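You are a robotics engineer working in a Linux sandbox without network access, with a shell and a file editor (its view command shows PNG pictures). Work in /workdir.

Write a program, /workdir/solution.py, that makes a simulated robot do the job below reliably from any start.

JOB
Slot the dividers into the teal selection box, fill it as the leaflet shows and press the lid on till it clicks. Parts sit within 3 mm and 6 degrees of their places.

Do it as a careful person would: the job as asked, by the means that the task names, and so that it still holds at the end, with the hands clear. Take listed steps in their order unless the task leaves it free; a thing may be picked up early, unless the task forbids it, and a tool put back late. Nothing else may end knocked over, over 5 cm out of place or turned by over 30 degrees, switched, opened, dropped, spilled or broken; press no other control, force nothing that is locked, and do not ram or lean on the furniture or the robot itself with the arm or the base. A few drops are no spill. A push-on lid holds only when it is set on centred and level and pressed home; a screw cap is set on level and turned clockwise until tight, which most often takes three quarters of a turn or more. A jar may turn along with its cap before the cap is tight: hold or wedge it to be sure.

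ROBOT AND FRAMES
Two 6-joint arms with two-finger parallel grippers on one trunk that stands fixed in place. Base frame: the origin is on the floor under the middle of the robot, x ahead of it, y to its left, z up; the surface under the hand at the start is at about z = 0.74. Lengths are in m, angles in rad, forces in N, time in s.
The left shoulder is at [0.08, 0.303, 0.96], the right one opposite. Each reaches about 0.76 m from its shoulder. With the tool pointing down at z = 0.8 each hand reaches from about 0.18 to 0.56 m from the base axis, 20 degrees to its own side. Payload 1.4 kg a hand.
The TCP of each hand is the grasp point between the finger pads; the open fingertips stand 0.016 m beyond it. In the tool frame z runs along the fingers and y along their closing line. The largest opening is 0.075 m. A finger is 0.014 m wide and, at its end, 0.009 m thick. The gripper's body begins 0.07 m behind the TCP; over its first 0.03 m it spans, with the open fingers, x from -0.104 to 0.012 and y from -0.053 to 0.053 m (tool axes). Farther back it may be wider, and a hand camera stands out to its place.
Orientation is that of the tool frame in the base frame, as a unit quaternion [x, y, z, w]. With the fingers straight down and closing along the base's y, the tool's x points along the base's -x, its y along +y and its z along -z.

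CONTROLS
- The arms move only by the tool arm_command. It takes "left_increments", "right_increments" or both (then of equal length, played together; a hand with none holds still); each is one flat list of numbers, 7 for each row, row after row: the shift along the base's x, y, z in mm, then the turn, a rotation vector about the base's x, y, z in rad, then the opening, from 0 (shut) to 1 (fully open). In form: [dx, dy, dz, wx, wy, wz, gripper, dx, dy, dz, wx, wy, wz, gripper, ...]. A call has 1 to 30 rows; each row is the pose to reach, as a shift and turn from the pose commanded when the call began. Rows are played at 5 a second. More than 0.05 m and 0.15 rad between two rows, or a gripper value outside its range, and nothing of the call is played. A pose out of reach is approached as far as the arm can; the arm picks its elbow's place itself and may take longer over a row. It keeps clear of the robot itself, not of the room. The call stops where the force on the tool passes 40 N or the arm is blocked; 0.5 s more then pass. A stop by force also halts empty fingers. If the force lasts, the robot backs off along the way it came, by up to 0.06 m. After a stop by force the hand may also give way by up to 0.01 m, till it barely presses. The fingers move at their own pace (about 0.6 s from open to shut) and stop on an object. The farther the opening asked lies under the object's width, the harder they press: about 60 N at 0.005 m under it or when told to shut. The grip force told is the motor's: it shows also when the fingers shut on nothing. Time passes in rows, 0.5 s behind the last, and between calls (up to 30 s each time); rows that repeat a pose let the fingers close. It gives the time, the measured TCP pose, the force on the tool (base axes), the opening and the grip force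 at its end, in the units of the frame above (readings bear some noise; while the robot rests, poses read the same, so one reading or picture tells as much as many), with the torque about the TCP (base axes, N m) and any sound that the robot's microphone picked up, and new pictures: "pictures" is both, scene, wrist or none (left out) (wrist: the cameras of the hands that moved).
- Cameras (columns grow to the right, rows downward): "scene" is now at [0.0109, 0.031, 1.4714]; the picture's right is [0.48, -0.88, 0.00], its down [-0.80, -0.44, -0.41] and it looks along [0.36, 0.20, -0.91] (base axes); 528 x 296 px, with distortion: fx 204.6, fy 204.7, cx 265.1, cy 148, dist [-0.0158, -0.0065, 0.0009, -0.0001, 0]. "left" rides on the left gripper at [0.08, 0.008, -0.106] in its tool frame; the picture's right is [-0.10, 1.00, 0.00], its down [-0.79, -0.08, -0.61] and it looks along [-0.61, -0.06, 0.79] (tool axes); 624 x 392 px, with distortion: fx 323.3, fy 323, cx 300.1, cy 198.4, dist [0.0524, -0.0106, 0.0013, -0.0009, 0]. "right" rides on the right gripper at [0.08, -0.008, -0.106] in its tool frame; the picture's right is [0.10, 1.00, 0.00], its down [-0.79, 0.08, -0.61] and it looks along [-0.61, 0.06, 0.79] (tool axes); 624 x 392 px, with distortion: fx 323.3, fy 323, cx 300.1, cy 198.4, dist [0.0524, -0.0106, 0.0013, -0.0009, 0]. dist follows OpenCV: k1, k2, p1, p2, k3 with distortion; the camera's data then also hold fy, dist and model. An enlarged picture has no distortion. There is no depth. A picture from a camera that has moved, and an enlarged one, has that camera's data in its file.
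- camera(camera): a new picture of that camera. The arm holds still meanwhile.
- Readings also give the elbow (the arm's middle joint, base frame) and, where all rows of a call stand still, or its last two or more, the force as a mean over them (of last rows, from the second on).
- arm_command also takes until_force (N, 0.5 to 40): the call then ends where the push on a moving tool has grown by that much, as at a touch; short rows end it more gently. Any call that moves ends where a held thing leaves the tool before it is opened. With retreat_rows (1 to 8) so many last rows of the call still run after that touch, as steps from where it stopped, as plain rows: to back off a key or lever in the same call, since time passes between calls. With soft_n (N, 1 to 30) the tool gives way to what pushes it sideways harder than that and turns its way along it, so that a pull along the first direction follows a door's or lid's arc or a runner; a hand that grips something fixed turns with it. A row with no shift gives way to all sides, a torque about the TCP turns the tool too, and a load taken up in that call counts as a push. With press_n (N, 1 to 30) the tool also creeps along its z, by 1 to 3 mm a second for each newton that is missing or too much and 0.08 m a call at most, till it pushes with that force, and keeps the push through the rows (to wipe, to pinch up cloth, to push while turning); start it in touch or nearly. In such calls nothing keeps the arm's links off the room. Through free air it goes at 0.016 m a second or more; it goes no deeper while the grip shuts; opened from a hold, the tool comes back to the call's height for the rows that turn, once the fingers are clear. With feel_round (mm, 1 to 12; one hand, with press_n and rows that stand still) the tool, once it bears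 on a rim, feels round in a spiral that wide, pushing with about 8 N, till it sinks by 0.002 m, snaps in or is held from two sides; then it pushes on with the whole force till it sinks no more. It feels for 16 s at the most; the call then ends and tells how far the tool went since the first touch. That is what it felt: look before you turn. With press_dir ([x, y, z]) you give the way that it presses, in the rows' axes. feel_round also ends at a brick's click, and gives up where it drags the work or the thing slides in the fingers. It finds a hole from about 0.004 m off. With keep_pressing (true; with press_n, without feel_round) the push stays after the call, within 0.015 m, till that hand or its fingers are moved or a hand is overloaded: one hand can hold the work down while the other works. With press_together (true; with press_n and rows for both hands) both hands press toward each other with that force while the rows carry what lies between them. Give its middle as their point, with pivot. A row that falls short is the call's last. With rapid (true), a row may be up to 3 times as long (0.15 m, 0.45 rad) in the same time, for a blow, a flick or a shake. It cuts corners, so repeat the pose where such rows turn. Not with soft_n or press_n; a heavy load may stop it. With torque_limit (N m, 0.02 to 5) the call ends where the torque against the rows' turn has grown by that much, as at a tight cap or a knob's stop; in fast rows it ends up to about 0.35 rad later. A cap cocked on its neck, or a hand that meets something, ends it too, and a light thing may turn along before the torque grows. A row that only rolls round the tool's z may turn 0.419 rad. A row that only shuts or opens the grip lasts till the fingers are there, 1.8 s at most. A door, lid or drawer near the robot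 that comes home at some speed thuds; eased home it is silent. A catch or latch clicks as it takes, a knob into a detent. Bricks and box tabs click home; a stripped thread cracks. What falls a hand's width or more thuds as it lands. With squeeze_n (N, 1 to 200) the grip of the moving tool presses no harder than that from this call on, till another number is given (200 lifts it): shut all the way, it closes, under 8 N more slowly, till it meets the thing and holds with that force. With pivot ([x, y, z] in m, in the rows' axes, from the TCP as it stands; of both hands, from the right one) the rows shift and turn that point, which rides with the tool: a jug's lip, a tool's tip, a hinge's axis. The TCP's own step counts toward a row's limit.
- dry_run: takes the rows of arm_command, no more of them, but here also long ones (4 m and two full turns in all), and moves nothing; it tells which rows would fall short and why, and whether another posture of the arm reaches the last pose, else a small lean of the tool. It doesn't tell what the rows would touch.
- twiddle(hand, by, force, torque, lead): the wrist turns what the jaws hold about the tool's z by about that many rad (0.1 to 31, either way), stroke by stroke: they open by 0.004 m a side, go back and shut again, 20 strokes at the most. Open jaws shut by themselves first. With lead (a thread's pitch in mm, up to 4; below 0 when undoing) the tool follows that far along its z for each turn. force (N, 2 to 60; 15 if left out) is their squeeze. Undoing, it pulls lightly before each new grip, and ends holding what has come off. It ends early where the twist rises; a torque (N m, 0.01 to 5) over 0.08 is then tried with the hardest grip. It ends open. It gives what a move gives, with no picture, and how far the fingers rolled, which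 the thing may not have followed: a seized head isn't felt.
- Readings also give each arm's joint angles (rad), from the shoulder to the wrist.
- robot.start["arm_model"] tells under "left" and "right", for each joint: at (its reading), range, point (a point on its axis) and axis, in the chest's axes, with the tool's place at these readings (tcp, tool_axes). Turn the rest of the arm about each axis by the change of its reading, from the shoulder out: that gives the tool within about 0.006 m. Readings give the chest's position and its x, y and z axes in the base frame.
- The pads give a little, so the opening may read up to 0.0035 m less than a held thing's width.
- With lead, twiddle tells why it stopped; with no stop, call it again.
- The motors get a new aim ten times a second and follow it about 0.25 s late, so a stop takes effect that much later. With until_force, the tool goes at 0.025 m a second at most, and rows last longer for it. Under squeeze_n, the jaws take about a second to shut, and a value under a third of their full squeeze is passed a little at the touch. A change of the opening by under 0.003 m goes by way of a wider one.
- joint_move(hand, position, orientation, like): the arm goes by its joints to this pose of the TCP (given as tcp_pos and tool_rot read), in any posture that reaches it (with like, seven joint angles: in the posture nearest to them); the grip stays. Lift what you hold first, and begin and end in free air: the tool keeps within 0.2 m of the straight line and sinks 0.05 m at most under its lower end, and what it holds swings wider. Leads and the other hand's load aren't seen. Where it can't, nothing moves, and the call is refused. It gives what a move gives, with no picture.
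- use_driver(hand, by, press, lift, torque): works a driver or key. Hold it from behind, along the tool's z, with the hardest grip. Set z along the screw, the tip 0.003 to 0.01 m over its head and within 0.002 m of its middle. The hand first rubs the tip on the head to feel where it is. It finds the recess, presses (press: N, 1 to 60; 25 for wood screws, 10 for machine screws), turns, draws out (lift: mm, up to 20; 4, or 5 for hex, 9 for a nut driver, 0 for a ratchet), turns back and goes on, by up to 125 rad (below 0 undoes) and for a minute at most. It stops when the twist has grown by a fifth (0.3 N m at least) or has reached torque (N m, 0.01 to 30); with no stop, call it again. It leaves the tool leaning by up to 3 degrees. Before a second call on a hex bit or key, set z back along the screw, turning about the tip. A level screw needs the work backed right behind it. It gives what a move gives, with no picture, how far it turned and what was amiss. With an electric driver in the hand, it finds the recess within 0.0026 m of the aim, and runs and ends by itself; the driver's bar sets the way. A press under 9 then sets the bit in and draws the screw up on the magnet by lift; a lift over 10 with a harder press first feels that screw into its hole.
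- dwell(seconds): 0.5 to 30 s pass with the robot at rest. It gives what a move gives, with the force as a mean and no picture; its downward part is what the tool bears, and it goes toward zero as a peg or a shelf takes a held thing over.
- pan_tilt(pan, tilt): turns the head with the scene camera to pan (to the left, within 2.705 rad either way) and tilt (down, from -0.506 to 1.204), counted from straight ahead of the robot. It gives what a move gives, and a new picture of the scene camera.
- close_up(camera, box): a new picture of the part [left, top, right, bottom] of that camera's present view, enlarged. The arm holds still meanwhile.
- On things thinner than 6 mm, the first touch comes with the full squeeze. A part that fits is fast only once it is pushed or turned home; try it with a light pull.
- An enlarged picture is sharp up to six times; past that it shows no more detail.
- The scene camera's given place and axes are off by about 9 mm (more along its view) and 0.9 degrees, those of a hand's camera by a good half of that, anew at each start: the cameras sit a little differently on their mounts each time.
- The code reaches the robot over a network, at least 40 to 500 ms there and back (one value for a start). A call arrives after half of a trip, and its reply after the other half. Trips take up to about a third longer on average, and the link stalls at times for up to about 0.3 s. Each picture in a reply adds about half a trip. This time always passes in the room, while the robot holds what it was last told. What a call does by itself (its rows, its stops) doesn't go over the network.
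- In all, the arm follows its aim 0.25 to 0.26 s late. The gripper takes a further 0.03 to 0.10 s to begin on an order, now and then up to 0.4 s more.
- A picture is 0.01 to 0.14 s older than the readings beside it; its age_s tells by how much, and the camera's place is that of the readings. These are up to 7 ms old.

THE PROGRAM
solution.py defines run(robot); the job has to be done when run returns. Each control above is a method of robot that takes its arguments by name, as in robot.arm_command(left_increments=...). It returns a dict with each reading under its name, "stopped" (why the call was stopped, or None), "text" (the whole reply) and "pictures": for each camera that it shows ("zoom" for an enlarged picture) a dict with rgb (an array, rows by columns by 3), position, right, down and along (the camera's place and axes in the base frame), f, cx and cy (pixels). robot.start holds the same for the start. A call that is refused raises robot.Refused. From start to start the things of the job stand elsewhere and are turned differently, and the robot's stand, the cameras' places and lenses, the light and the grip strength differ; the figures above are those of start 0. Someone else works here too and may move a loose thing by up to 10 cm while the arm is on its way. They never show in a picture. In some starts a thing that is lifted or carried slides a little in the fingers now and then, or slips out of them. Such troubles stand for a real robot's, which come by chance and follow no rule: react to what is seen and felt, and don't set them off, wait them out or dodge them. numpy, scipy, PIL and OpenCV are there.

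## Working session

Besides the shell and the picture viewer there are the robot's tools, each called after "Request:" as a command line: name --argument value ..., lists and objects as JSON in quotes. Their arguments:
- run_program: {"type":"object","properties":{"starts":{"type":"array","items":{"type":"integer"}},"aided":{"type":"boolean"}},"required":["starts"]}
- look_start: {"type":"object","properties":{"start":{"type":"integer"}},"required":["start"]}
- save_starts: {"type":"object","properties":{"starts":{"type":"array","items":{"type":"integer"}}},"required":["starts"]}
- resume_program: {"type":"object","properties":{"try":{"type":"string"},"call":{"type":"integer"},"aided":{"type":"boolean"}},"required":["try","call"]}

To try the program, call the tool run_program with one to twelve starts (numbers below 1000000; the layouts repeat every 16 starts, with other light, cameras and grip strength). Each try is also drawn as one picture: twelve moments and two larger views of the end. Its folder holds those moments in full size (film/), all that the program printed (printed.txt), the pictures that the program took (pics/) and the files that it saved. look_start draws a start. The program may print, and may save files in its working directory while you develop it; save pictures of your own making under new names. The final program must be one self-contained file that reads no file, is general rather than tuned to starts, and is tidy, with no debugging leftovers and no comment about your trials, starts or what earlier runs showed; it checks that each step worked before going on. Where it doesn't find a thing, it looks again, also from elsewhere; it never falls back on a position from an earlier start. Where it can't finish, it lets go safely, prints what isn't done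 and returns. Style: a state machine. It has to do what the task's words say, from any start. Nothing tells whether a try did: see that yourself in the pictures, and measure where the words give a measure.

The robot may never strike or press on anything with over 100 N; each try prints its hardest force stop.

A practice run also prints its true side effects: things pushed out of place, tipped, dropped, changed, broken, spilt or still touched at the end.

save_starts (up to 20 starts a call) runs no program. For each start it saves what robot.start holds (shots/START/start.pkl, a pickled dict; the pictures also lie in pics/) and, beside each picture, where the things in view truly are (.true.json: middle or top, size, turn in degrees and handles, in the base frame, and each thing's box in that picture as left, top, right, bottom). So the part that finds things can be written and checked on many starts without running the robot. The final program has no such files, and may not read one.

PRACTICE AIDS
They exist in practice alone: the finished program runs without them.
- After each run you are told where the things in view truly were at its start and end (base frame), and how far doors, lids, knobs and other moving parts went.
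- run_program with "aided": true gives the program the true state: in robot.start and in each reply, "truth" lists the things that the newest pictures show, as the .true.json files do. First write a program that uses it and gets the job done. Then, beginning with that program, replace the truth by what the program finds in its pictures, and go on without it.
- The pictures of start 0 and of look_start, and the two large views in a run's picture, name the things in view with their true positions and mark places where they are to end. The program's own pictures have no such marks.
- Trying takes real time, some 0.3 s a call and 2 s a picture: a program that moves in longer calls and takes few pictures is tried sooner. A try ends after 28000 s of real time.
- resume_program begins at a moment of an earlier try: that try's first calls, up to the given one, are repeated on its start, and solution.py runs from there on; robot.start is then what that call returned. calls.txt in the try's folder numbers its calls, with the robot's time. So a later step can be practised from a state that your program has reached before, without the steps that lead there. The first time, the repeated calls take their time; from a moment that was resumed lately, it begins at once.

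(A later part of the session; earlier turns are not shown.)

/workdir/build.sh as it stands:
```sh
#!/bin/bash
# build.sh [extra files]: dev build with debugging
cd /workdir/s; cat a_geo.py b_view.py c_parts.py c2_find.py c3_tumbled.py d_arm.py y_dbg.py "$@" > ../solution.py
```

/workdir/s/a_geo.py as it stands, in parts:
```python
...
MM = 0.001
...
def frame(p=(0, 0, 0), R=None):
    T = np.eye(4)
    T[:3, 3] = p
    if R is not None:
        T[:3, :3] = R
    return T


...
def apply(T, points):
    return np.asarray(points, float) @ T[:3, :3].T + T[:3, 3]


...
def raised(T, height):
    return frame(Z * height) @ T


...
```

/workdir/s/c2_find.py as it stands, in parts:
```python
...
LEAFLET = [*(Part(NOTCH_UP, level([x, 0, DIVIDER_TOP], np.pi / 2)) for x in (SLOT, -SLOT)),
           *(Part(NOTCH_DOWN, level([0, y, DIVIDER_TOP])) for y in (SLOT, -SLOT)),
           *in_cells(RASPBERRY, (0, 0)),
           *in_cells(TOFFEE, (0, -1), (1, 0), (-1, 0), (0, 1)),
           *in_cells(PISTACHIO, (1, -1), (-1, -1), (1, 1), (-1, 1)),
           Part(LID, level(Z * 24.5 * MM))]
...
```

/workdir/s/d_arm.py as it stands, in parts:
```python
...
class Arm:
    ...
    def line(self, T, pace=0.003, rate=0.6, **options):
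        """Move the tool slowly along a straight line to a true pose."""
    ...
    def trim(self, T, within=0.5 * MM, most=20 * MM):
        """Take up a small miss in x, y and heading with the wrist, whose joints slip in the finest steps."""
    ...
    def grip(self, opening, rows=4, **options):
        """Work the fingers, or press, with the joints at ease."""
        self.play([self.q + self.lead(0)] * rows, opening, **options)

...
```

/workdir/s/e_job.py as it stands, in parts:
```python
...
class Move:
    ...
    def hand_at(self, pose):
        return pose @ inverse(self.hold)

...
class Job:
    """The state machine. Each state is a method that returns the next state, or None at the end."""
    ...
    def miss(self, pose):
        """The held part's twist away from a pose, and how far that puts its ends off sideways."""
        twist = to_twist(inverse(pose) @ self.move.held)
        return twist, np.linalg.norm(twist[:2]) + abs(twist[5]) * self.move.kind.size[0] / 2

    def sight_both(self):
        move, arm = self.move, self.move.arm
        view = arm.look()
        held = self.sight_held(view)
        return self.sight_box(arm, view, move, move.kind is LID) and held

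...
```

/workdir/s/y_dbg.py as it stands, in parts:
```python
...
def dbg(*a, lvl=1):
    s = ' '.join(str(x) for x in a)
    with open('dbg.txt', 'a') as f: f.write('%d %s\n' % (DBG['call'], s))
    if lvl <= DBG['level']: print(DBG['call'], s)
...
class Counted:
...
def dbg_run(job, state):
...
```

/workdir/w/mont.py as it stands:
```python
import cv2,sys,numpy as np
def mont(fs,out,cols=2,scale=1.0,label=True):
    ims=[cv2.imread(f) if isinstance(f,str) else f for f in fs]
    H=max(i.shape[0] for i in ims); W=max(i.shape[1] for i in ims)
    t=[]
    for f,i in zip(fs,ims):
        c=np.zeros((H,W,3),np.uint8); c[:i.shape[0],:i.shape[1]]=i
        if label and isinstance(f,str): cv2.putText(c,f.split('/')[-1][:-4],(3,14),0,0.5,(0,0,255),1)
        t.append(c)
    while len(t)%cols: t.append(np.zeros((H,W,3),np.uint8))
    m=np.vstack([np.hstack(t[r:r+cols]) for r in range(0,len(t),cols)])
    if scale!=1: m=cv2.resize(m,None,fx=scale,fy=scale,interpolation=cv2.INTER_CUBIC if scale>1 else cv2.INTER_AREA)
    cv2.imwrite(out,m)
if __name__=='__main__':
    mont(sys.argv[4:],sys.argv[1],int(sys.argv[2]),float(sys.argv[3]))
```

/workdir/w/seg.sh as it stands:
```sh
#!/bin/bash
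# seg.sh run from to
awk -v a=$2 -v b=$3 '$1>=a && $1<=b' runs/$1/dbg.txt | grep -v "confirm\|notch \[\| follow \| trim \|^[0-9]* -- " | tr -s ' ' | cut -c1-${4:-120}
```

View /workdir/w/m1.png

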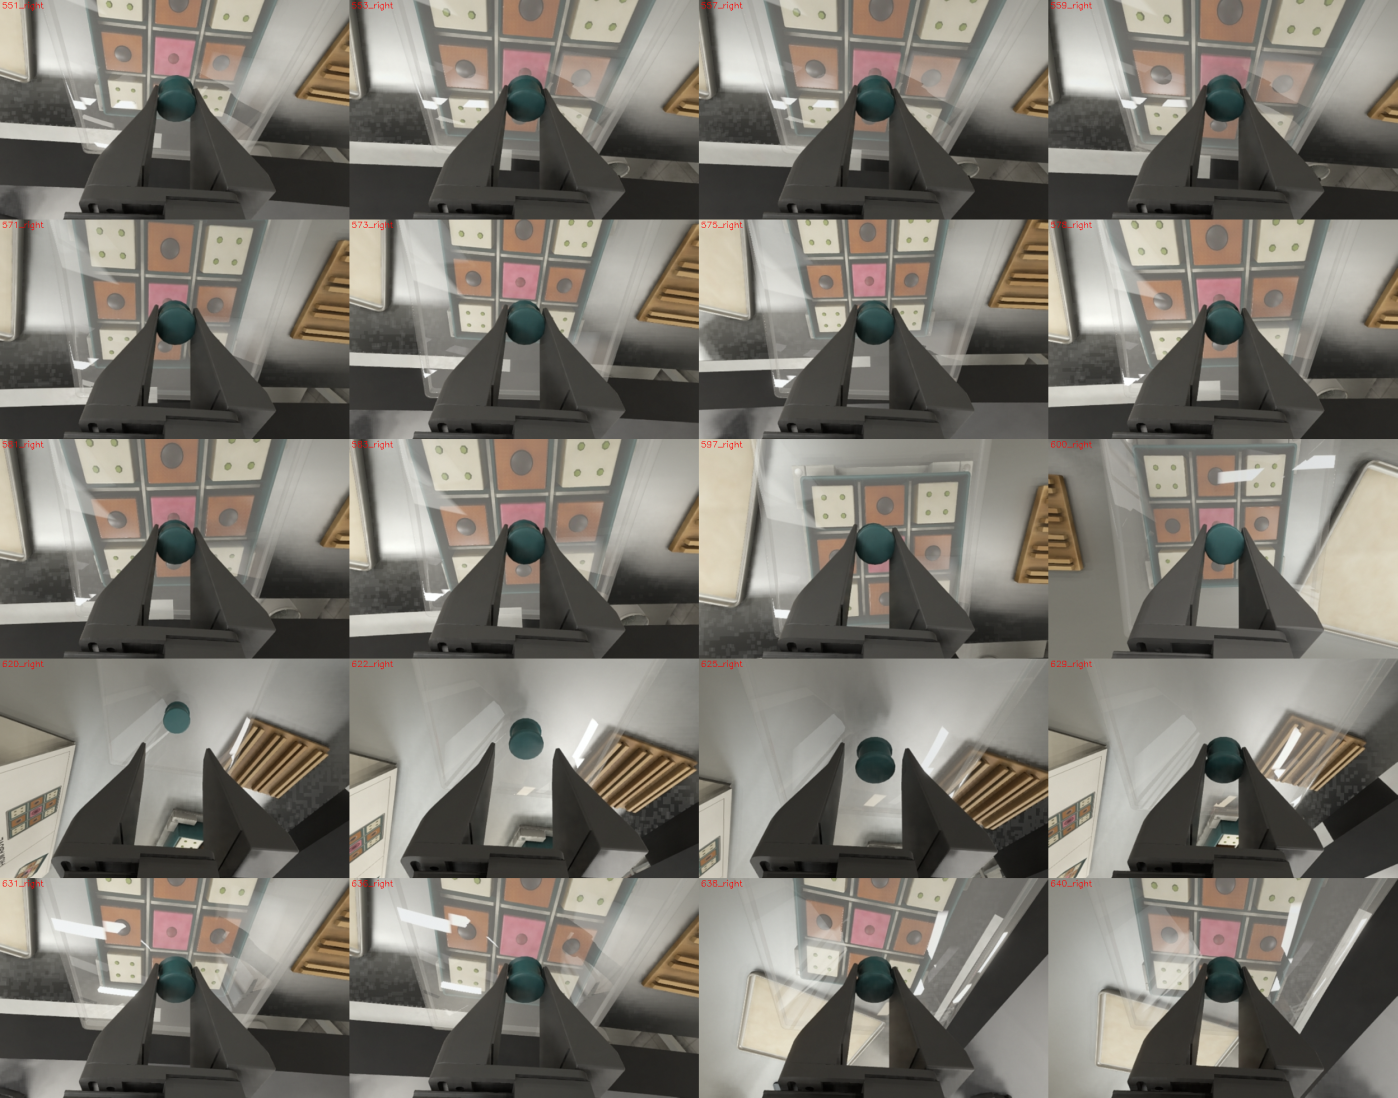

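```bash
cd /workdir && cat s/x22.py; grep -n "^LID\|LID = \|class Lid" -A6 s/c2_find.py | head -60; grep -n "def square_lid" -A32 s/c2_find.py; for d in runs/062_*; do echo $d; grep -E "== 13|lid near|lid trimmed|pressed|square lid" $d/dbg.txt | tail -9| tr -s ' '; done
```

```text
def dbg_state(job): pass
def run(robot):
    robot = Counted(robot)
    job = Job(robot)
    job.placed = {p: None for p in LEAFLET[:13]}; job.audited = set(job.placed)
    job.hide_contents = lambda *a, **k: None
    dbg_run(job, job.find_box)
    print(' | '.join(' '.join(l.split()[1:]) for l in open('dbg.txt') if ' pressed' in l or 'square lid' in l))
113:LID = Kind("lid", knob_edges, (2 * LID_HALF, 2 * LID_HALF, 33 * MM), 4, depth=16, wide=45, parted=45,
114-           grip=Grip(40, 0, 20 * MM, 31 * MM), play=spread([3 * MM] * 3, [0.04] * 2, 0.001))
115-DIVIDERS, BROWNIES = (NOTCH_UP, NOTCH_DOWN), (RASPBERRY, TOFFEE, PISTACHIO)
116-
117-
118-class Part:
119-    def __init__(self, kind, pose):
298:def square_lid(view, pose):
299-    """Turn the lid's pose till the faint lines of its rim run true along its sides; None if they nowhere clearly do."""
300-    along, across = steps_to(72 * MM, 2 * MM)[:, None, None], LID_HALF + np.arange(-7, 5.1, 0.5)[:, None] * MM
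301-    bands = np.array([normal * across + np.cross(Z, normal) * along - Z * 25 * MM for normal in SIDES])
302-    light = cv2.GaussianBlur(view.rgb.mean(2), (0, 0), 0.7)
303-    poses, scores = [pose @ level(0, yaw) for yaw in steps_to(np.pi / 4, 0.009)], []
304-    for T in poses:
305-        uv = view.pixels(apply(T, bands))
306-        strips = map_coordinates(light, [uv[..., 1], uv[..., 0]], order=1)
307-        slopes = (strips[..., 2:] - strips[..., :-2]) * view.shows(uv).all(2, keepdims=True)
308-        scores.append(np.mean(slopes / (np.abs(slopes) + 1.5), 1).var(1).sum())
309-    dbg("square lid", "%.1f deg, %.1f" % (np.degrees(steps_to(np.pi / 4, 0.009)[np.argmax(scores)]), max(scores) / (np.median(scores) + 1e-9)))  #DBG
310-    return poses[np.argmax(scores)] if max(scores) > 3.5 * np.median(scores) else None
311-
312-
313-def askew_knob(view, point):
314-    """The pose of a knob that lies tilted or raised on the line of sight to a point, or None."""
315-    ray, near = view.pose[:3, 3] - point, steps_to(9 * MM, 1.5 * MM)
316-    doubt, fits = spread([10 * MM] * 3, [0.12] * 2, 0.001), []
317-    for height, tilts in product(np.arange(-8, 52, 4) * MM, (steps_to(0, 1), steps_to(0.3, 0.15))):
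318-        start = inverse(view.pose) @ level(point + ray * height / ray[2])
319-        guess = search(view, start, LID.model(), (0, near), (1, near), (3, tilts), (4, tilts))
320-        fits.append(best_fit(view, LID.model(), frame(guess[:3, 3], start[:3, :3]), doubt, [guess], (4, 3, 2, 2)))
321-    fit = max(fits, key=lambda fit: fit.count - fit.surprise)
322-    dbg("askew knob", to_twist(view.pose @ fit.T) * 1000, "share %.2f n %d" % (fit.share, fit.count))  #DBG
323-    return view.pose @ fit.T if fit.share > 0.8 and fit.count > 20 else None
324-
325-
326-def find_lid(plan, known):
327-    teal = ramp(plan.red, -0.12, -0.25)
328-    score = plan.mean(teal, 14 * MM) - 2 * plan.mean(teal, 50 * MM, 35 * MM)
329-    near = steps_to(12 * MM, 1.5 * MM)
330-    for peak in plan.peaks(score, 0.35, 30 * MM, 4):
runs/062_start200
40 square lid 4.6 deg, 638.1
40 == 13 lid right [ 459.5 -251.5 773.4] yaw 95>91 pitch 0.0
42 square lid 4.6 deg, 95.1
54 square lid 0.5 deg, 47.6
60 lid near [ 1.2 -0.3 7.4 -1.2 -2.8 4.3]
61 lid trimmed [ 0.3 0.2 8. -2.7 2.6 1.8]
63 pressed [ 0.4 -1.2 -5.1 -7. 1.1 0.8] [-0.8 -3.8 26.8] True
runs/062_start208
40 == 13 lid right [ 404.7 -198.2 773.3] yaw -98>180 pitch 0.0
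42 square lid -7.2 deg, 141.8
57 square lid -7.7 deg, 260.1
57 == 13 lid right [ 397. -253.3 773.3] yaw -98>180 pitch 0.0
59 square lid -7.7 deg, 118.8
72 square lid -0.5 deg, 16.9
76 lid near [ 1.1 1.3 7.6 4.2 -4.7 0.1]
78 lid trimmed [-0.1 -0.5 8.1 -5.9 -0.8 -0.7]
80 pressed [-2.1 -0.2 -5.3 1. 10. -4.8] [-3.7 -5.2 24.6] True
runs/062_start252
40 square lid 23.2 deg, 784.3
40 == 13 lid right [ 550.6 -321.3 773.3] yaw 113>90 pitch 0.0
42 square lid 22.2 deg, 57.0
52 square lid 1.5 deg, 48.6
60 lid near [ 1.4 0.7 9. 4.5 -3.2 3.4]
62 lid trimmed [ 0.4 -0.2 10. -3. 2.1 -0.3]
64 pressed [ 0.9 -0.1 -4.7 -8.3 -3.2 -0.2] [-1.6 -0.9 25.2] True
runs/062_start255
40 square lid -13.4 deg, 354.8
40 == 13 lid right [ 530.6 -111.3 773.3] yaw 77>91 pitch 0.4
42 square lid -12.4 deg, 34.0
54 square lid -1.5 deg, 15.4
70 lid near [ 0.2 -0.4 8.9 12.3 0.3 -0.6]
70 lid trimmed [ 0.2 -0.4 8.9 12.3 0.3 -0.6]
72 pressed [ 0.1 -0.7 -3.1 0.5 -9.3 3.1] [-2.3 -4.7 21.6] True
runs/062_start270
42 square lid -4.1 deg, 63.9
53 square lid 10.8 deg, 36.8
69 lid near [ 1. -1.3 10.2 2.7 -10.9 -4.5]
71 lid trimmed [ -0.6 0.1 10.8 10.8 -11.4 2.1]
73 pressed [ 0.2 -1.5 5.8 -1.2 -12.7 -4.5] [-3.6 -2.5 29.4] False
80 square lid -9.8 deg, 34.2
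94 lid near [ 0.3 -0.3 7.9 -0.5 2.3 1. ]
94 lid trimmed [ 0.3 -0.3 7.9 -0.5 2.3 1. ]
96 pressed [ 1. -0.7 -3.9 0.8 0.5 -0.6] [-6. -3.8 29.3] True
runs/062_start271
40 square lid -15.0 deg, 458.7
40 == 13 lid right [ 541.1 -113.2 773.3] yaw 75>89 pitch 0.4
42 square lid -15.5 deg, 32.9
52 square lid 1.0 deg, 16.1
66 lid near [ 0.4 0.8 8.7 -1. -4.1 1. ]
68 lid trimmed [-0.1 -0.2 9.7 -2.2 -5.1 -3.1]
70 pressed [ 2.1 -0.1 -3.8 -6.6 -15.9 -3.5] [-0.9 -3.5 23. ] True
runs/062_start281
40 square lid -18.0 deg, 482.9
40 == 13 lid right [ 544. -267.2 773.1] yaw -108>89 pitch 0.0
42 square lid -18.0 deg, 146.0
56 square lid 0.0 deg, 79.4
69 lid near [-1.5 2.2 8.4 8. 10.9 1.2]
73 lid trimmed [-0.4 0.6 7.6 -4.1 10.3 0.2]
75 pressed [ 1.7 1.7 -3.7 -4.8 1. 5.1] [-1. 1.4 22.3] True
runs/062_start283
40 square lid 0.5 deg, 371.2
40 == 13 lid right [ 517.6 -320. 773.2] yaw 91>90 pitch 0.0
42 square lid 0.0 deg, 43.8
52 square lid 0.5 deg, 55.0
58 lid near [ 2.9 1.6 7.8 3.9 -3.2 2.3]
61 lid trimmed [ 0.5 0.1 9.1 -9.8 15. 0.3]
63 pressed [ 1.9 0.9 -4.2 2.3 4.7 2.3] [-1.9 -2.3 24.6] True
```

```bash
cd /workdir && ./build.sh e_job.py x22.py
```

```text
(no output)
```

Request:
run_program --starts '[288,272,256,240,224,216,232,248]'

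```text
start 288: the program ran to its end; ended at 160 s after 78 calls; force stops 0; side effects: none; picture: runs/066_start288/film.png
truly, at the start (base frame, m): 
truly, at the end (base frame, m): 
The box is filled and its lid is on.
square lid -7.7 deg, 575.1 | square lid -7.2 deg, 133.7 | square lid -0.5 deg, 12.5 | pressed [-2. -0.1 -4.7 -1.3 17.5 -0.3] [-3.9 -5.5 25.2] True

start 272: the program ran to its end; ended at 127 s after 74 calls; force stops 0; side effects: none; picture: runs/066_start272/film.png
truly, at the start (base frame, m): 
truly, at the end (base frame, m): 
The box is filled and its lid is on.
square lid -7.7 deg, 572.4 | square lid -7.7 deg, 99.7 | square lid -1.5 deg, 17.1 | pressed [ -2.2 -0.3 -5.5 -1.3 15.2 -15.7] [-2.6 -2.3 24. ] True

start 256: the program ran to its end; ended at 158 s after 84 calls; force stops 0; side effects: none; picture: runs/066_start256/film.png
truly, at the start (base frame, m): 
truly, at the end (base frame, m): 
The box is filled and its lid is on.
square lid -8.3 deg, 549.6 | square lid -7.7 deg, 119.8 | square lid 1.0 deg, 11.9 | pressed [-2.3 0.1 -5.3 0.8 13.3 2.4] [-4. -3.6 23.8] True

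start 240: the program ran to its end; ended at 154 s after 79 calls; force stops 0; side effects: none; picture: runs/066_start240/film.png
truly, at the start (base frame, m): 
truly, at the end (base frame, m): 
The box is filled and its lid is on.
square lid -8.3 deg, 620.2 | square lid -7.7 deg, 119.3 | square lid 1.0 deg, 7.8 | pressed [-2.4 -0.3 -4.6 -5. 12.3 2.9] [-3.5 -7. 24.6] True

start 224: the program ran to its end; ended at 138 s after 74 calls; force stops 0; side effects: none; picture: runs/066_start224/film.png
truly, at the start (base frame, m): 
truly, at the end (base frame, m): 
The box is filled and its lid is on.
square lid -7.7 deg, 613.9 | square lid -7.2 deg, 95.7 | square lid 0.0 deg, 22.8 | pressed [-1. 0.1 -5.1 -2.7 18.7 -1.8] [-4. -6.4 25.1] True

start 216: the program ran to its end; ended at 125 s after 91 calls; force stops 0; side effects: none; picture: runs/066_start216/film.png
truly, at the start (base frame, m): cream divider middle [0.209, -0.256, 0.759], turned -89.0 degrees; cream divider middle [0.242, -0.255, 0.759], turned -89.0 degrees; cream divider middle [0.275, -0.255, 0.759], turned -89.0 degrees; cream divider middle [0.308, -0.254, 0.759], turned -89.0 degrees; raspberry brownie middle [0.325, 0.152, 0.759], turned -92.0 degrees; toffee brownie middle [0.349, 0.277, 0.759], turned 94.0 degrees; toffee brownie middle [0.413, 0.287, 0.759], turned -94.0 degrees; toffee brownie middle [0.504, 0.29, 0.759], turned 147.0 degrees; toffee brownie middle [0.483, 0.21, 0.759], turned -92.0 degrees; pistachio blondie middle [0.308, 0.219, 0.759], turned 3.0 degrees; pistachio blondie middle [0.407, 0.216, 0.759], turned -94.0 degrees; pistachio blondie middle [0.409, 0.131, 0.759], turned 13.0 degrees; pistachio blondie middle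 [0.477, 0.139, 0.759], turned -92.0 degrees; clear lid middle [0.461, -0.258, 0.756], turned -86.0 degrees; pink tip cover middle [0.246, 0.51, 0.761], turned -90.0 degrees; orange tip cover middle [0.309, 0.51, 0.761], turned -90.0 degrees
truly, at the end (base frame, m): cream divider middle [0.209, -0.256, 0.759], turned -89.0 degrees; cream divider middle [0.242, -0.255, 0.759], turned -89.0 degrees; cream divider middle [0.275, -0.255, 0.759], turned -89.0 degrees; cream divider middle [0.308, -0.254, 0.759], turned -89.0 degrees; raspberry brownie middle [0.325, 0.152, 0.759], turned -92.0 degrees; toffee brownie middle [0.349, 0.277, 0.759], turned 94.0 degrees; toffee brownie middle [0.413, 0.287, 0.759], turned -94.0 degrees; toffee brownie middle [0.504, 0.29, 0.759], turned 147.0 degrees; toffee brownie middle [0.483, 0.21, 0.759], turned -92.0 degrees; pistachio blondie middle [0.308, 0.219, 0.759], turned 3.0 degrees; pistachio blondie middle [0.407, 0.216, 0.759], turned -94.0 degrees; pistachio blondie middle [0.409, 0.131, 0.759], turned 13.0 degrees; pistachio blondie middle [0.477, 0.139, 0.759], turned -92.0 degrees; clear lid middle [0.29, -0.015, 0.793], turned -91.0 degrees; orange tip cover middle [0.309, 0.51, 0.761], turned -90.0 degrees; pink tip cover middle [0.246, 0.51, 0.761], turned -90.0 degrees
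The box is filled and its lid is on.
square lid 4.1 deg, 729.3 | square lid 4.1 deg, 183.1 | square lid 4.1 deg, 694.5 | square lid 4.6 deg, 158.2 | square lid 0.0 deg, 34.1 | pressed [-0.1 0.4 -3.2 7.5 10.5 1.8] [-2.1 -4.3 27.4] True

start 232: the program ran to its end; ended at 118 s after 78 calls; force stops 0; side effects: none; picture: runs/066_start232/film.png
truly, at the start (base frame, m): cream divider middle [0.209, -0.256, 0.759], turned -89.0 degrees; cream divider middle [0.242, -0.255, 0.759], turned -89.0 degrees; cream divider middle [0.275, -0.255, 0.759], turned -89.0 degrees; cream divider middle [0.308, -0.254, 0.759], turned -89.0 degrees; raspberry brownie middle [0.325, 0.152, 0.759], turned -92.0 degrees; toffee brownie middle [0.349, 0.277, 0.759], turned 94.0 degrees; toffee brownie middle [0.413, 0.287, 0.759], turned -94.0 degrees; toffee brownie middle [0.504, 0.29, 0.759], turned 147.0 degrees; toffee brownie middle [0.483, 0.21, 0.759], turned -92.0 degrees; pistachio blondie middle [0.308, 0.219, 0.759], turned 3.0 degrees; pistachio blondie middle [0.407, 0.216, 0.759], turned -94.0 degrees; pistachio blondie middle [0.409, 0.131, 0.759], turned 13.0 degrees; pistachio blondie middle [0.477, 0.139, 0.759], turned -92.0 degrees; clear lid middle [0.461, -0.258, 0.756], turned -86.0 degrees; teal selection box middle [0.29, -0.015, 0.765], turned -90.0 degrees; brownie tray middle [0.407, 0.216, 0.745], turned -95.0 degrees
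truly, at the end (base frame, m): cream divider middle [0.209, -0.256, 0.759], turned -89.0 degrees; cream divider middle [0.242, -0.255, 0.759], turned -89.0 degrees; cream divider middle [0.275, -0.255, 0.759], turned -89.0 degrees; cream divider middle [0.308, -0.254, 0.759], turned -89.0 degrees; raspberry brownie middle [0.325, 0.152, 0.759], turned -92.0 degrees; toffee brownie middle [0.349, 0.277, 0.759], turned 94.0 degrees; toffee brownie middle [0.413, 0.287, 0.759], turned -94.0 degrees; toffee brownie middle [0.504, 0.29, 0.759], turned 147.0 degrees; toffee brownie middle [0.483, 0.21, 0.759], turned -92.0 degrees; pistachio blondie middle [0.308, 0.219, 0.759], turned 3.0 degrees; pistachio blondie middle [0.407, 0.216, 0.759], turned -94.0 degrees; pistachio blondie middle [0.409, 0.131, 0.759], turned 13.0 degrees; pistachio blondie middle [0.477, 0.139, 0.759], turned -92.0 degrees; clear lid middle [0.29, -0.015, 0.793], turned -90.0 degrees; orange tip cover middle [0.309, 0.51, 0.761], turned -90.0 degrees; pink tip cover middle [0.246, 0.51, 0.761], turned -90.0 degrees
The box is filled and its lid is on.
square lid 3.6 deg, 683.0 | square lid 4.1 deg, 206.8 | square lid 0.0 deg, 45.6 | pressed [-1.9 1.4 -2.7 18.4 19.1 5.8] [-2.4 -4.6 26.7] True

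start 248: the program ran to its end; ended at 109 s after 73 calls; force stops 0; side effects: none; picture: runs/066_start248/film.png
truly, at the start (base frame, m): cream divider middle [0.209, -0.256, 0.759], turned -89.0 degrees; cream divider middle [0.242, -0.255, 0.759], turned -89.0 degrees; cream divider middle [0.275, -0.255, 0.759], turned -89.0 degrees; cream divider middle [0.308, -0.254, 0.759], turned -89.0 degrees; raspberry brownie middle [0.325, 0.152, 0.759], turned -92.0 degrees; toffee brownie middle [0.349, 0.277, 0.759], turned 94.0 degrees; toffee brownie middle [0.413, 0.287, 0.759], turned -94.0 degrees; toffee brownie middle [0.504, 0.29, 0.759], turned 147.0 degrees; toffee brownie middle [0.483, 0.21, 0.759], turned -92.0 degrees; pistachio blondie middle [0.308, 0.219, 0.759], turned 3.0 degrees; pistachio blondie middle [0.407, 0.216, 0.759], turned -94.0 degrees; pistachio blondie middle [0.409, 0.131, 0.759], turned 13.0 degrees; pistachio blondie middle [0.477, 0.139, 0.759], turned -92.0 degrees; clear lid middle [0.461, -0.258, 0.756], turned -86.0 degrees; pink tip cover middle [0.246, 0.51, 0.761], turned -90.0 degrees; orange tip cover middle [0.309, 0.51, 0.761], turned -90.0 degrees
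truly, at the end (base frame, m): cream divider middle [0.209, -0.256, 0.759], turned -89.0 degrees; cream divider middle [0.242, -0.255, 0.759], turned -89.0 degrees; cream divider middle [0.275, -0.255, 0.759], turned -89.0 degrees; cream divider middle [0.308, -0.254, 0.759], turned -89.0 degrees; raspberry brownie middle [0.325, 0.152, 0.759], turned -92.0 degrees; toffee brownie middle [0.349, 0.277, 0.759], turned 94.0 degrees; toffee brownie middle [0.413, 0.287, 0.759], turned -94.0 degrees; toffee brownie middle [0.504, 0.29, 0.759], turned 147.0 degrees; toffee brownie middle [0.483, 0.21, 0.759], turned -92.0 degrees; pistachio blondie middle [0.308, 0.219, 0.759], turned 3.0 degrees; pistachio blondie middle [0.407, 0.216, 0.759], turned -94.0 degrees; pistachio blondie middle [0.409, 0.131, 0.759], turned 13.0 degrees; pistachio blondie middle [0.477, 0.139, 0.759], turned -92.0 degrees; clear lid middle [0.291, -0.015, 0.793], turned -90.0 degrees; orange tip cover middle [0.309, 0.51, 0.761], turned -90.0 degrees; pink tip cover middle [0.246, 0.51, 0.761], turned -90.0 degrees
The box is filled and its lid is on.
square lid 4.6 deg, 671.6 | square lid 4.6 deg, 170.3 | square lid 0.5 deg, 31.6 | pressed [-1. 1.5 -3. 8.4 9.6 5.4] [-2.3 -2.6 26.3] True
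```

```bash
cd /workdir && d=runs/065_start288/pics; python3 - <<'P'
import cv2,sys,numpy as np
sys.path.insert(0,'w')
from mont import mont
d='runs/065_start288/pics/'
ims=[]
cl=cv2.createCLAHE(3.0,(4,4))
for n in ('551','559','571','583'):
    i=cv2.imread(d+n+'_right.png'); l=cv2.cvtColor(i,cv2.COLOR_BGR2LAB); l[...,0]=cl.apply(l[...,0]); ims.append(cv2.cvtColor(l,cv2.COLOR_LAB2BGR))
mont(ims,'w/m1.png',2,1.2)
P
```

```text
(no output)
```

View /workdir/w/m1.png

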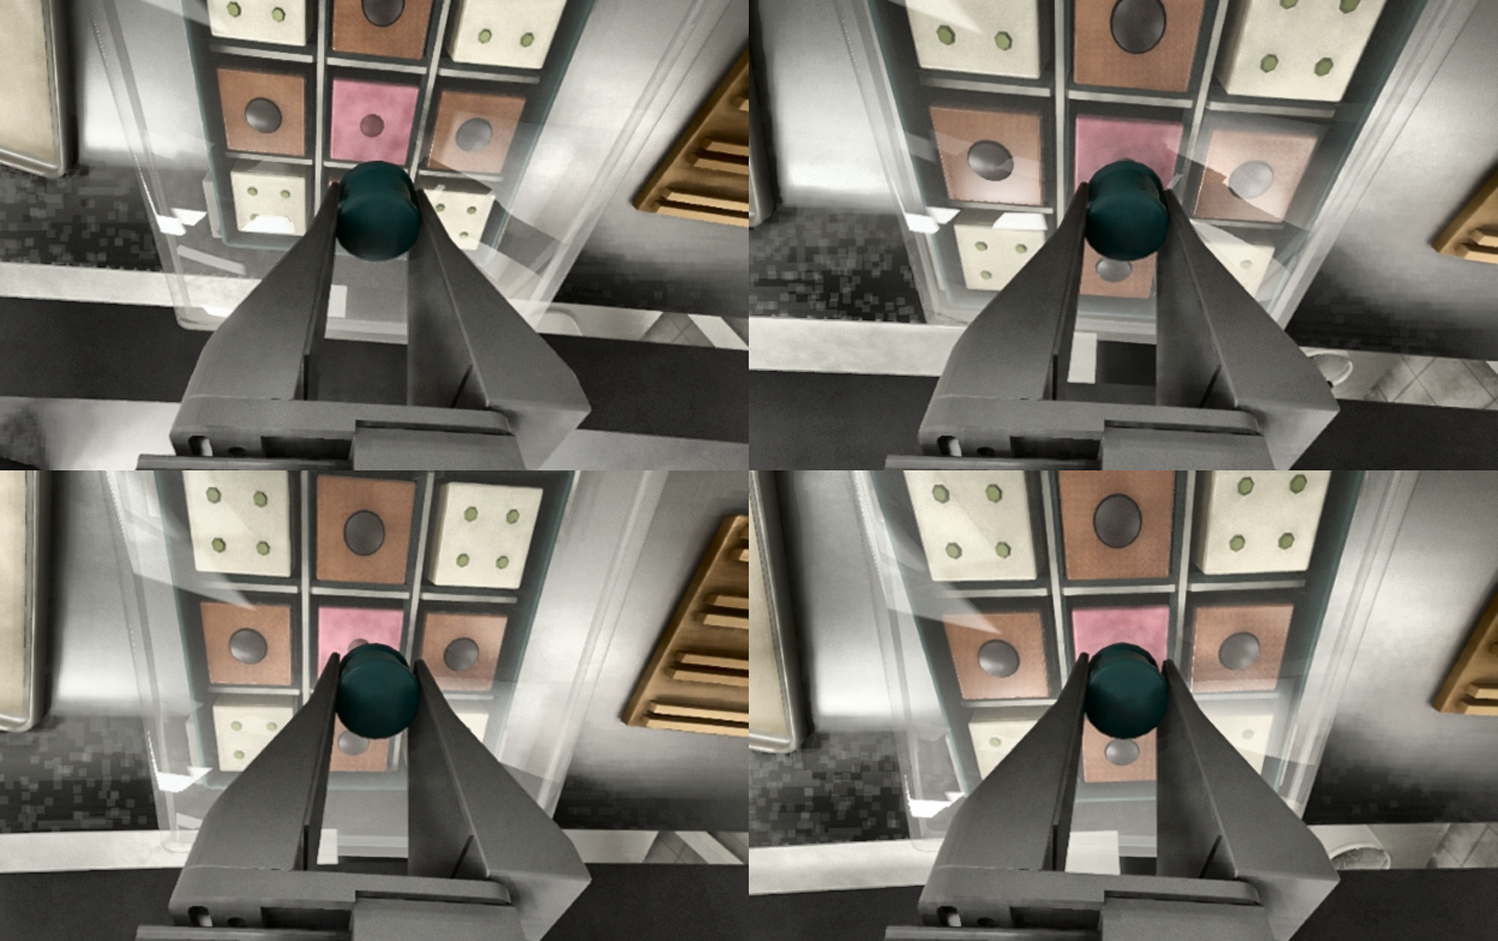

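```bash
cd /workdir; grep -l feel_round s/* s_bak*/* runs/*/solution.py 2>/dev/null | head; for d in runs/065_*; do python3 - $d <<'P'
import sys
L=[l.split() for l in open(sys.argv[1]+'/calls.txt')]
t=[float(l[1]) for l in L]
# presses last about 3.1-3.4 s and are followed by a joint_move
n=[]
for i in range(len(L)-130,len(L)):
    if L[i][3]=='joint_move':
        k=0
        while L[i-1-k][3]=='arm_command' and 3.0<t[i-1-k]-t[i-2-k]<3.6: k+=1
        if k: n.append((i,k))
print(sys.argv[1],n)
P
done
```

```text
runs/065_start284 [(503, 1)]
runs/065_start285 [(584, 1)]
runs/065_start286 [(658, 1)]
runs/065_start287 [(522, 1)]
runs/065_start288 [(518, 4), (543, 4), (604, 2)]
runs/065_start289 [(477, 1)]
runs/065_start290 [(494, 1)]
runs/065_start291 [(509, 1)]
runs/065_start292 [(486, 1)]
runs/065_start293 []
runs/065_start294 []
runs/065_start295 [(514, 1)]
```

```bash
cd /workdir && cat > s/x25.py <<'P'

rng = np.random.default_rng(int(time.time() * 1000) % 100000)
def dbg_state(job): pass
def press_lid(self):
    move, arm = self.move, self.move.arm
    snaps = arm.snaps
    arm.line(move.hand_at(raised(self.place, 11 * MM)), 0.003, 0.3)
    seen = self.sight_both()
    a = rng.uniform(0, 2 * np.pi); off = np.array([np.cos(a), np.sin(a), 0]) * (3.5 * MM if not self.tries['recover'] else 0)
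    place = self.place @ frame(off)
    arm.trim(move.hand_at(place))
    dbg("pressed at", self.miss(self.place)[0] * 1000)
    with suppress(Halted):
        arm.line(move.hand_at(raised(place, 2 * MM)), 0.003, 0)
        dbg("pressed down", self.miss(self.place)[0] * 1000, arm.force)
        for feel in ({'feel_round': 5}, {}, {'feel_round': 8}):
            arm.grip(0, 12, press_n=30, press_dir=[0, 0, -1], **feel)
            dbg("pressed", feel, self.miss(self.place)[0] * 1000, arm.force, arm.snaps > snaps)
            if arm.snaps > snaps: break
    arm.aim = None
    return self.let_go if arm.snaps > snaps else self.recover
Job.press_lid = press_lid
def run(robot):
    robot = Counted(robot)
    job = Job(robot)
    job.placed = {p: None for p in LEAFLET[:13]}; job.audited = set(job.placed)
    job.hide_contents = lambda *a, **k: None
    dbg_run(job, job.find_box)
P
./build.sh e_job.py x25.py
```

```text
(no output)
```

Request:
run_program --starts '[288,272,256,252,255,270,271,281,269,263]'

```text
start 288: the program ran to its end; ended at 159 s after 75 calls; force stops 0; side effects: none; picture: runs/067_start288/film.png
truly, at the start (base frame, m): 
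truly, at the end (base frame, m): 
The box is filled and its lid is on.

start 272: the program ran to its end; ended at 322 s after 182 calls; force stops 0; side effects: none; picture: runs/067_start272/film.png
truly, at the start (base frame, m): 
truly, at the end (base frame, m): 
The box is filled and its lid is on.

start 256: the program ran to its end; ended at 162 s after 86 calls; force stops 0; side effects: none; picture: runs/067_start256/film.png
truly, at the start (base frame, m): 
truly, at the end (base frame, m): 
The box is filled and its lid is on.

start 252: the program ran to its end; ended at 132 s after 79 calls; force stops 0; side effects: none; picture: runs/067_start252/film.png
truly, at the start (base frame, m): 
truly, at the end (base frame, m): 
The box is filled and its lid is on.

start 255: the program ran to its end; ended at 143 s after 80 calls; force stops 0; side effects: none; picture: runs/067_start255/film.png
truly, at the start (base frame, m): 
truly, at the end (base frame, m): 
The box is filled and its lid is on.

start 270: the program ran to its end; ended at 132 s after 71 calls; force stops 0; side effects: none; picture: runs/067_start270/film.png
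truly, at the start (base frame, m): 
truly, at the end (base frame, m): 
The box is filled and its lid is on.

start 271: the program ran to its end; ended at 128 s after 74 calls; force stops 0; side effects: none; picture: runs/067_start271/film.png
truly, at the start (base frame, m): 
truly, at the end (base frame, m): 
The box is filled and its lid is on.

start 281: the program ran to its end; ended at 139 s after 84 calls; force stops 0; side effects: none; picture: runs/067_start281/film.png
truly, at the start (base frame, m): 
truly, at the end (base frame, m): 
The box is filled and its lid is on.

start 269: the program ran to its end; ended at 177 s after 98 calls; force stops 0; side effects: none; picture: runs/067_start269/film.png
truly, at the start (base frame, m): 
truly, at the end (base frame, m): 
The box is filled and its lid is on.

start 263: the program ran to its end; ended at 127 s after 74 calls; force stops 0; side effects: none; picture: runs/067_start263/film.png
truly, at the start (base frame, m): 
truly, at the end (base frame, m): 
The box is filled and its lid is on.
```

```bash
cd /workdir && for d in runs/067_*; do echo $d; grep -E "pressed|  !|RECOVER" $d/dbg.txt | tr -s ' ' | cut -c1-330; done
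```

```text
runs/067_start252
68 pressed at [ -0.9 -1.4 8.3 -17.6 11.2 -2.4]
69 pressed down [ 1.1 -2.5 5.6 -8.1 -2.6 1.5] [-6. -5.5 0.8]
70 ! stopped in row 12 (right hand): it sank and bears again, or is held from two sides; the commanded pose is now the measured one ['the right tool went since the first touch: [-0.0002, -0.0003, -0.0015]', 'heard: snap', 'stopped in row 12 (right hand): it sank and bears again, or is held from two sides; the commanded pose is n
runs/067_start255
69 pressed at [ 2.3 -2.2 12. 3.1 -23.1 -0.4]
70 pressed down [ 3.2 -1.3 4.4 1.1 -6.5 2.4] [-6.9 -8.4 2. ]
71 ! stopped in row 12 (right hand): it sank and bears again, or is held from two sides; the commanded pose is now the measured one ['the right tool went since the first touch: [0.0005, -0.002, -0.0049]', 'heard: snap', 'stopped in row 12 (right hand): it sank and bears again, or is held from two sides; the commanded pose is now
runs/067_start256
74 pressed at [ 0.4 2.7 10.9 11.8 -9.2 2.9]
75 pressed down [-0.7 1.6 3.9 -1.9 5.2 -0.3] [2.5 1.5 4.3]
76 ! stopped in row 12 (right hand): it sank and bears again, or is held from two sides; the commanded pose is now the measured one ['the right tool went since the first touch: [0.0002, 0.0013, -0.0045]', 'heard: snap', 'stopped in row 12 (right hand): it sank and bears again, or is held from two sides; the commanded pose is now
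runs/067_start263
62 pressed at [ 2.2 -2.4 9.5 -13.9 -9.1 -1.7]
63 pressed down [2.1 0.2 1.5 5.7 2.6 1.3] [-5. -3.7 0.3]
64 ! None ['the right tool went since the first touch: [-0.0007, 0.0006, -0.0013]']
64 pressed {'feel_round': 5} [ 3.6 2. -1.7 -40.1 3. 6.7] [ 2.8 -2.5 8.4] False
65 ! None ['heard: snap']
65 pressed {} [ 2.3 3.6 -5.6 -87.9 41.7 10.2] [ 2.4 -2. 29.8] True
runs/067_start269
62 pressed at [-3.6 2.1 11.6 0. 22.2 -3. ]
63 pressed down [-4. 1.9 4.3 3.5 3.1 2.7] [-0.7 0.6 4.2]
64 ! None ['the right tool went since the first touch: [0.0005, 0.0003, -0.0001]']
64 pressed {'feel_round': 5} [ -1.7 1. 1.7 -18. -4.7 3.6] [-1.1 -1.6 10.5] False
65 pressed {} [ -1.8 1.5 -1.3 -16.9 -2.7 2.6] [-1.5 -1.4 30.3] False
66 ! None ['the right tool went since the first touch: [-0.0007, 0.0008, 0.0007]']
66 pressed {'feel_round': 8} [ 0.1 3. 2.1 -31.3 -66.4 18.7] [-1. -6.1 7.9] False
66 RECOVER 26.1 [ 381.8 -100.2 811.4]
87 pressed at [-0.3 -0.4 13.6 0.8 -1.3 -2.2]
88 pressed down [ 1.7 -0.5 3.8 1.4 1.6 2.8] [-0.1 0.5 3.2]
89 ! stopped in row 12 (right hand): it sank and bears again, or is held from two sides; the commanded pose is now the measured one ['the right tool went since the first touch: [-0.0002, -0.0003, -0.0017]', 'heard: snap', 'stopped in row 12 (right hand): it sank and bears again, or is held from two sides; the commanded pose is n
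runs/067_start270
60 pressed at [-3.1 0.2 11. 1.1 12.1 -1. ]
61 pressed down [-3. 0.4 3.8 7.7 -0.5 5.9] [-0.5 -0.2 3.7]
62 ! stopped in row 12 (right hand): it sank and bears again, or is held from two sides; the commanded pose is now the measured one ['the right tool went since the first touch: [0.0003, 0.0012, -0.004]', 'heard: snap', 'stopped in row 12 (right hand): it sank and bears again, or is held from two sides; the commanded pose is now 
runs/067_start271
63 pressed at [ -2.8 -2.5 11.9 -10.3 8. -0.8]
64 pressed down [-1.7 0.7 3.7 -2.6 0.2 7.1] [-2.7 -1.9 2.9]
65 ! stopped in row 12 (right hand): it sank and bears again, or is held from two sides; the commanded pose is now the measured one ['the right tool went since the first touch: [0.0008, 0.0013, -0.0021]', 'heard: snap', 'stopped in row 12 (right hand): it sank and bears again, or is held from two sides; the commanded pose is now
runs/067_start272
75 RECOVER 25.8 [297. 82.3 831.1]
94 pressed at [-0. -0.6 12.4 1.9 -3.3 3.7]
95 pressed down [-0.5 -1.2 3.4 -5.4 2.2 -0.3] [0.3 0.6 3.9]
96 ! None ["right hand out of reach, approached as far as the arm can: row 12 (row 12: the arm would meet the robot's body; short by 0.0 m and 0.0 rad)", 'the right tool went since the first touch: [0.002, -0.0001, -0.0018]']
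96 RECOVER 25.9 [300.4 86.3 813.9]
118 pressed at [-0.4 0.7 14.9 -3.9 -1.1 0.6]
119 pressed down [ 1.8 -1.4 4.7 -5.8 -6.7 -0.3] [-3.4 -3.8 4.6]
120 ! None ['the right tool went since the first touch: [0.0002, 0.0003, -0.0007]']
120 pressed {'feel_round': 5} [ 2.4 -1.6 3.2 -44.2 -35.9 -9.2] [-5.3 -8.3 10.7] False
121 pressed {} [ 2.2 -0.2 -0.2 -55.7 -53.2 -2.2] [ 0.3 1.7 27.7] False
122 ! None ['the right tool went since the first touch: [0.0001, 0.0018, 0.0001]']
122 pressed {'feel_round': 8} [ 4.2 -1.8 3. -58.5 -47.2 -10. ] [ -6.2 -10.7 10. ] False
122 RECOVER 26.0 [296.5 80.7 817.6]
169 pressed at [ -0.4 -0.3 12.9 -16.8 -16.3 -0.3]
170 pressed down [ 0.1 0.6 2. -7.3 2.1 -2.3] [0.5 0.6 3.2]
171 ! stopped in row 12 (right hand): it sank and bears again, or is held from two sides; the commanded pose is now the measured one ['the right tool went since the first touch: [0.0, 0.0009, -0.0025]', 'heard: snap', 'stopped in row 12 (right hand): it sank and bears again, or is held from two sides; the commanded pose is now t
runs/067_start281
73 pressed at [ -1.5 -0.7 7. -14.6 17.1 -1. ]
74 pressed down [-1.1 0.2 1.5 5. -6.4 4.2] [-2.4 -0.4 1.6]
75 ! stopped in row 12 (right hand): it sank and bears again, or is held from two sides; the commanded pose is now the measured one ['the right tool went since the first touch: [-0.0001, 0.0004, -0.0013]', 'heard: snap', 'stopped in row 12 (right hand): it sank and bears again, or is held from two sides; the commanded pose is no
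runs/067_start288
64 pressed at [ 1.1 3.7 11.2 16.6 -1.6 0.7]
65 pressed down [ 2.2 0.9 2.5 -0.9 2.5 8.3] [1. 0.8 2.8]
66 ! stopped in row 12 (right hand): it sank and bears again, or is held from two sides; the commanded pose is now the measured one ['the right tool went since the first touch: [0.0004, 0.0, -0.0026]', 'heard: snap', 'stopped in row 12 (right hand): it sank and bears again, or is held from two sides; the commanded pose is now th
```

```bash
cd /workdir && w/seg.sh 067_start272 40 172 140 | grep -v "^[0-9]* box\|seek held\|clasp\|miss\|aim \[" | head -70; grep -h "== 13" runs/066_*/dbg.txt runs/060_*/dbg.txt | tr -s ' '
```

```text
40 square lid -7.7 deg, 559.6
40 found [('lid', [433, -189, 773])]
40 survey ['lid']
40 == 13 lid right [ 432.8 -189.4 773.3] yaw -98>-180 pitch 0.0
42 square lid -7.2 deg, 101.3
42 found [('lid', [427, -189, 771])]
50 last look [ 2. 0.3 0.9 0.1 -0.6 0. ] share 1.00
52 grasp off [ 1.3 0. 0.8 -0.2 -4.8 1.4] width 26.0 35.0
58 square lid 1.5 deg, 3.1
60 align [ 3.8 1.5 -4.3 13.6 -19.1 0.9]
68 align [ 3.6 0.6 -6.3 13. -3. 9.9]
75 align [ 2.4 1.6 -5.7 18.8 185.8 -0.5]
75 RECOVER 25.8 [297. 82.3 831.1]
81 square lid -2.6 deg, 12.0
83 square lid 0.0 deg, 13.5
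85 align [ 1. 0.2 0.1 -1. -1.3 8.1]
89 align [ 0.2 0.4 0.6 -1.3 1.3 -2.8]
94 pressed at [-0. -0.6 12.4 1.9 -3.3 3.7]
95 pressed down [-0.5 -1.2 3.4 -5.4 2.2 -0.3] [0.3 0.6 3.9]
96 ! None ["right hand out of reach, approached as far as the arm can: row 12 (row 12: the arm would meet the robot's body; short by 0.0 m a
96 RECOVER 25.9 [300.4 86.3 813.9]
103 square lid 5.2 deg, 29.9
105 square lid 0.5 deg, 49.4
107 align [ 0.9 0.7 -1.2 -6.6 -5.6 -7.8]
111 align [ -0.4 -0.3 0. -10.4 -1.2 0.3]
118 pressed at [-0.4 0.7 14.9 -3.9 -1.1 0.6]
119 pressed down [ 1.8 -1.4 4.7 -5.8 -6.7 -0.3] [-3.4 -3.8 4.6]
120 ! None ['the right tool went since the first touch: [0.0002, 0.0003, -0.0007]']
120 pressed {'feel_round': 5} [ 2.4 -1.6 3.2 -44.2 -35.9 -9.2] [-5.3 -8.3 10.7] False
121 pressed {} [ 2.2 -0.2 -0.2 -55.7 -53.2 -2.2] [ 0.3 1.7 27.7] False
122 ! None ['the right tool went since the first touch: [0.0001, 0.0018, 0.0001]']
122 pressed {'feel_round': 8} [ 4.2 -1.8 3. -58.5 -47.2 -10. ] [ -6.2 -10.7 10. ] False
122 RECOVER 26.0 [296.5 80.7 817.6]
126 PUT BACK
142 square lid -12.9 deg, 561.2
142 found [('lid', [439, -187, 773])]
142 survey ['lid']
142 == 13 lid right [ 438.7 -186.6 773.2] yaw 77>-180 pitch 0.0
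144 square lid -12.4 deg, 63.1
144 found [('lid', [436, -187, 772])]
151 last look [-1.9 -0.1 -0.7 -0. 0.6 -0. ] share 1.00
153 grasp off [-1.7 0. -2.7 -0.6 4.2 2.1] width 25.9 35.5
157 square lid -1.5 deg, 14.3
159 align [-0.9 1.6 -2.1 6.5 -5.3 -0.3]
162 align [ -0.2 -0.7 -2.3 -7.2 -14.2 1.6]
169 pressed at [ -0.4 -0.3 12.9 -16.8 -16.3 -0.3]
170 pressed down [ 0.1 0.6 2. -7.3 2.1 -2.3] [0.5 0.6 3.2]
171 ! stopped in row 12 (right hand): it sank and bears again, or is held from two sides; the commanded pose is now the measured one ['the r
40 == 13 lid right [ 462.1 -268.8 773.3] yaw 4>0 pitch 0.0
57 == 13 lid right [ 426. -309.8 773.5] yaw 4>0 pitch 0.0
40 == 13 lid right [ 422.7 -191.2 773.4] yaw -98>-180 pitch 0.0
40 == 13 lid right [ 450.3 -264.7 773.4] yaw 4>-0 pitch 0.0
40 == 13 lid right [ 404.1 -195.5 773.2] yaw -98>180 pitch 0.0
40 == 13 lid right [ 459.1 -258.5 773.5] yaw 5>1 pitch 0.0
40 == 13 lid right [ 432.8 -188.9 773.2] yaw -98>180 pitch 0.0
40 == 13 lid right [ 432.7 -189.5 773.2] yaw -98>-180 pitch 0.0
40 == 13 lid right [ 415.2 -189.6 773.3] yaw -98>180 pitch 0.0
491 == 13 lid right [ 432.4 -189.3 773.5] yaw -98>-180 pitch 0.0
527 == 13 lid right [ 526. -247.6 773.3] yaw 105>90 pitch 0.0
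494 == 13 lid right [ 467.3 -221.9 773.4] yaw 5>0 pitch 0.0
516 == 13 lid right [ 506.7 -312.7 773.4] yaw 84>90 pitch 0.0
471 == 13 lid right [ 554. -179.3 773.5] yaw -7>90 pitch 0.4
615 == 13 lid right [ 524.7 -153.9 773.4] yaw 20>89 pitch 0.4
497 == 13 lid right [ 529.1 -338.7 773. ] yaw 91>91 pitch 0.0
523 == 13 lid right [ 486.3 -404.7 773.3] yaw 76>90 pitch 0.0
454 == 13 lid right [ 465.5 -271.6 773.3] yaw 94>90 pitch 0.0
496 == 13 lid right [ 544.1 -267.2 773.2] yaw -108>89 pitch 0.0
579 == 13 lid right [ 544.6 -270.9 773.4] yaw -109>89 pitch 0.0
453 == 13 lid right [ 525.5 -185.6 773.2] yaw 92>90 pitch 0.2
470 == 13 lid right [ 541.3 -249.1 773.3] yaw 89>90 pitch 0.2
532 == 13 lid right [ 517.5 -319.9 773.4] yaw 91>90 pitch 0.0
625 == 13 lid right [ 516.7 -321.2 773.2] yaw 91>90 pitch 0.0
698 == 13 lid right [ 516.3 -324.8 773.3] yaw 91>90 pitch 0.0
```

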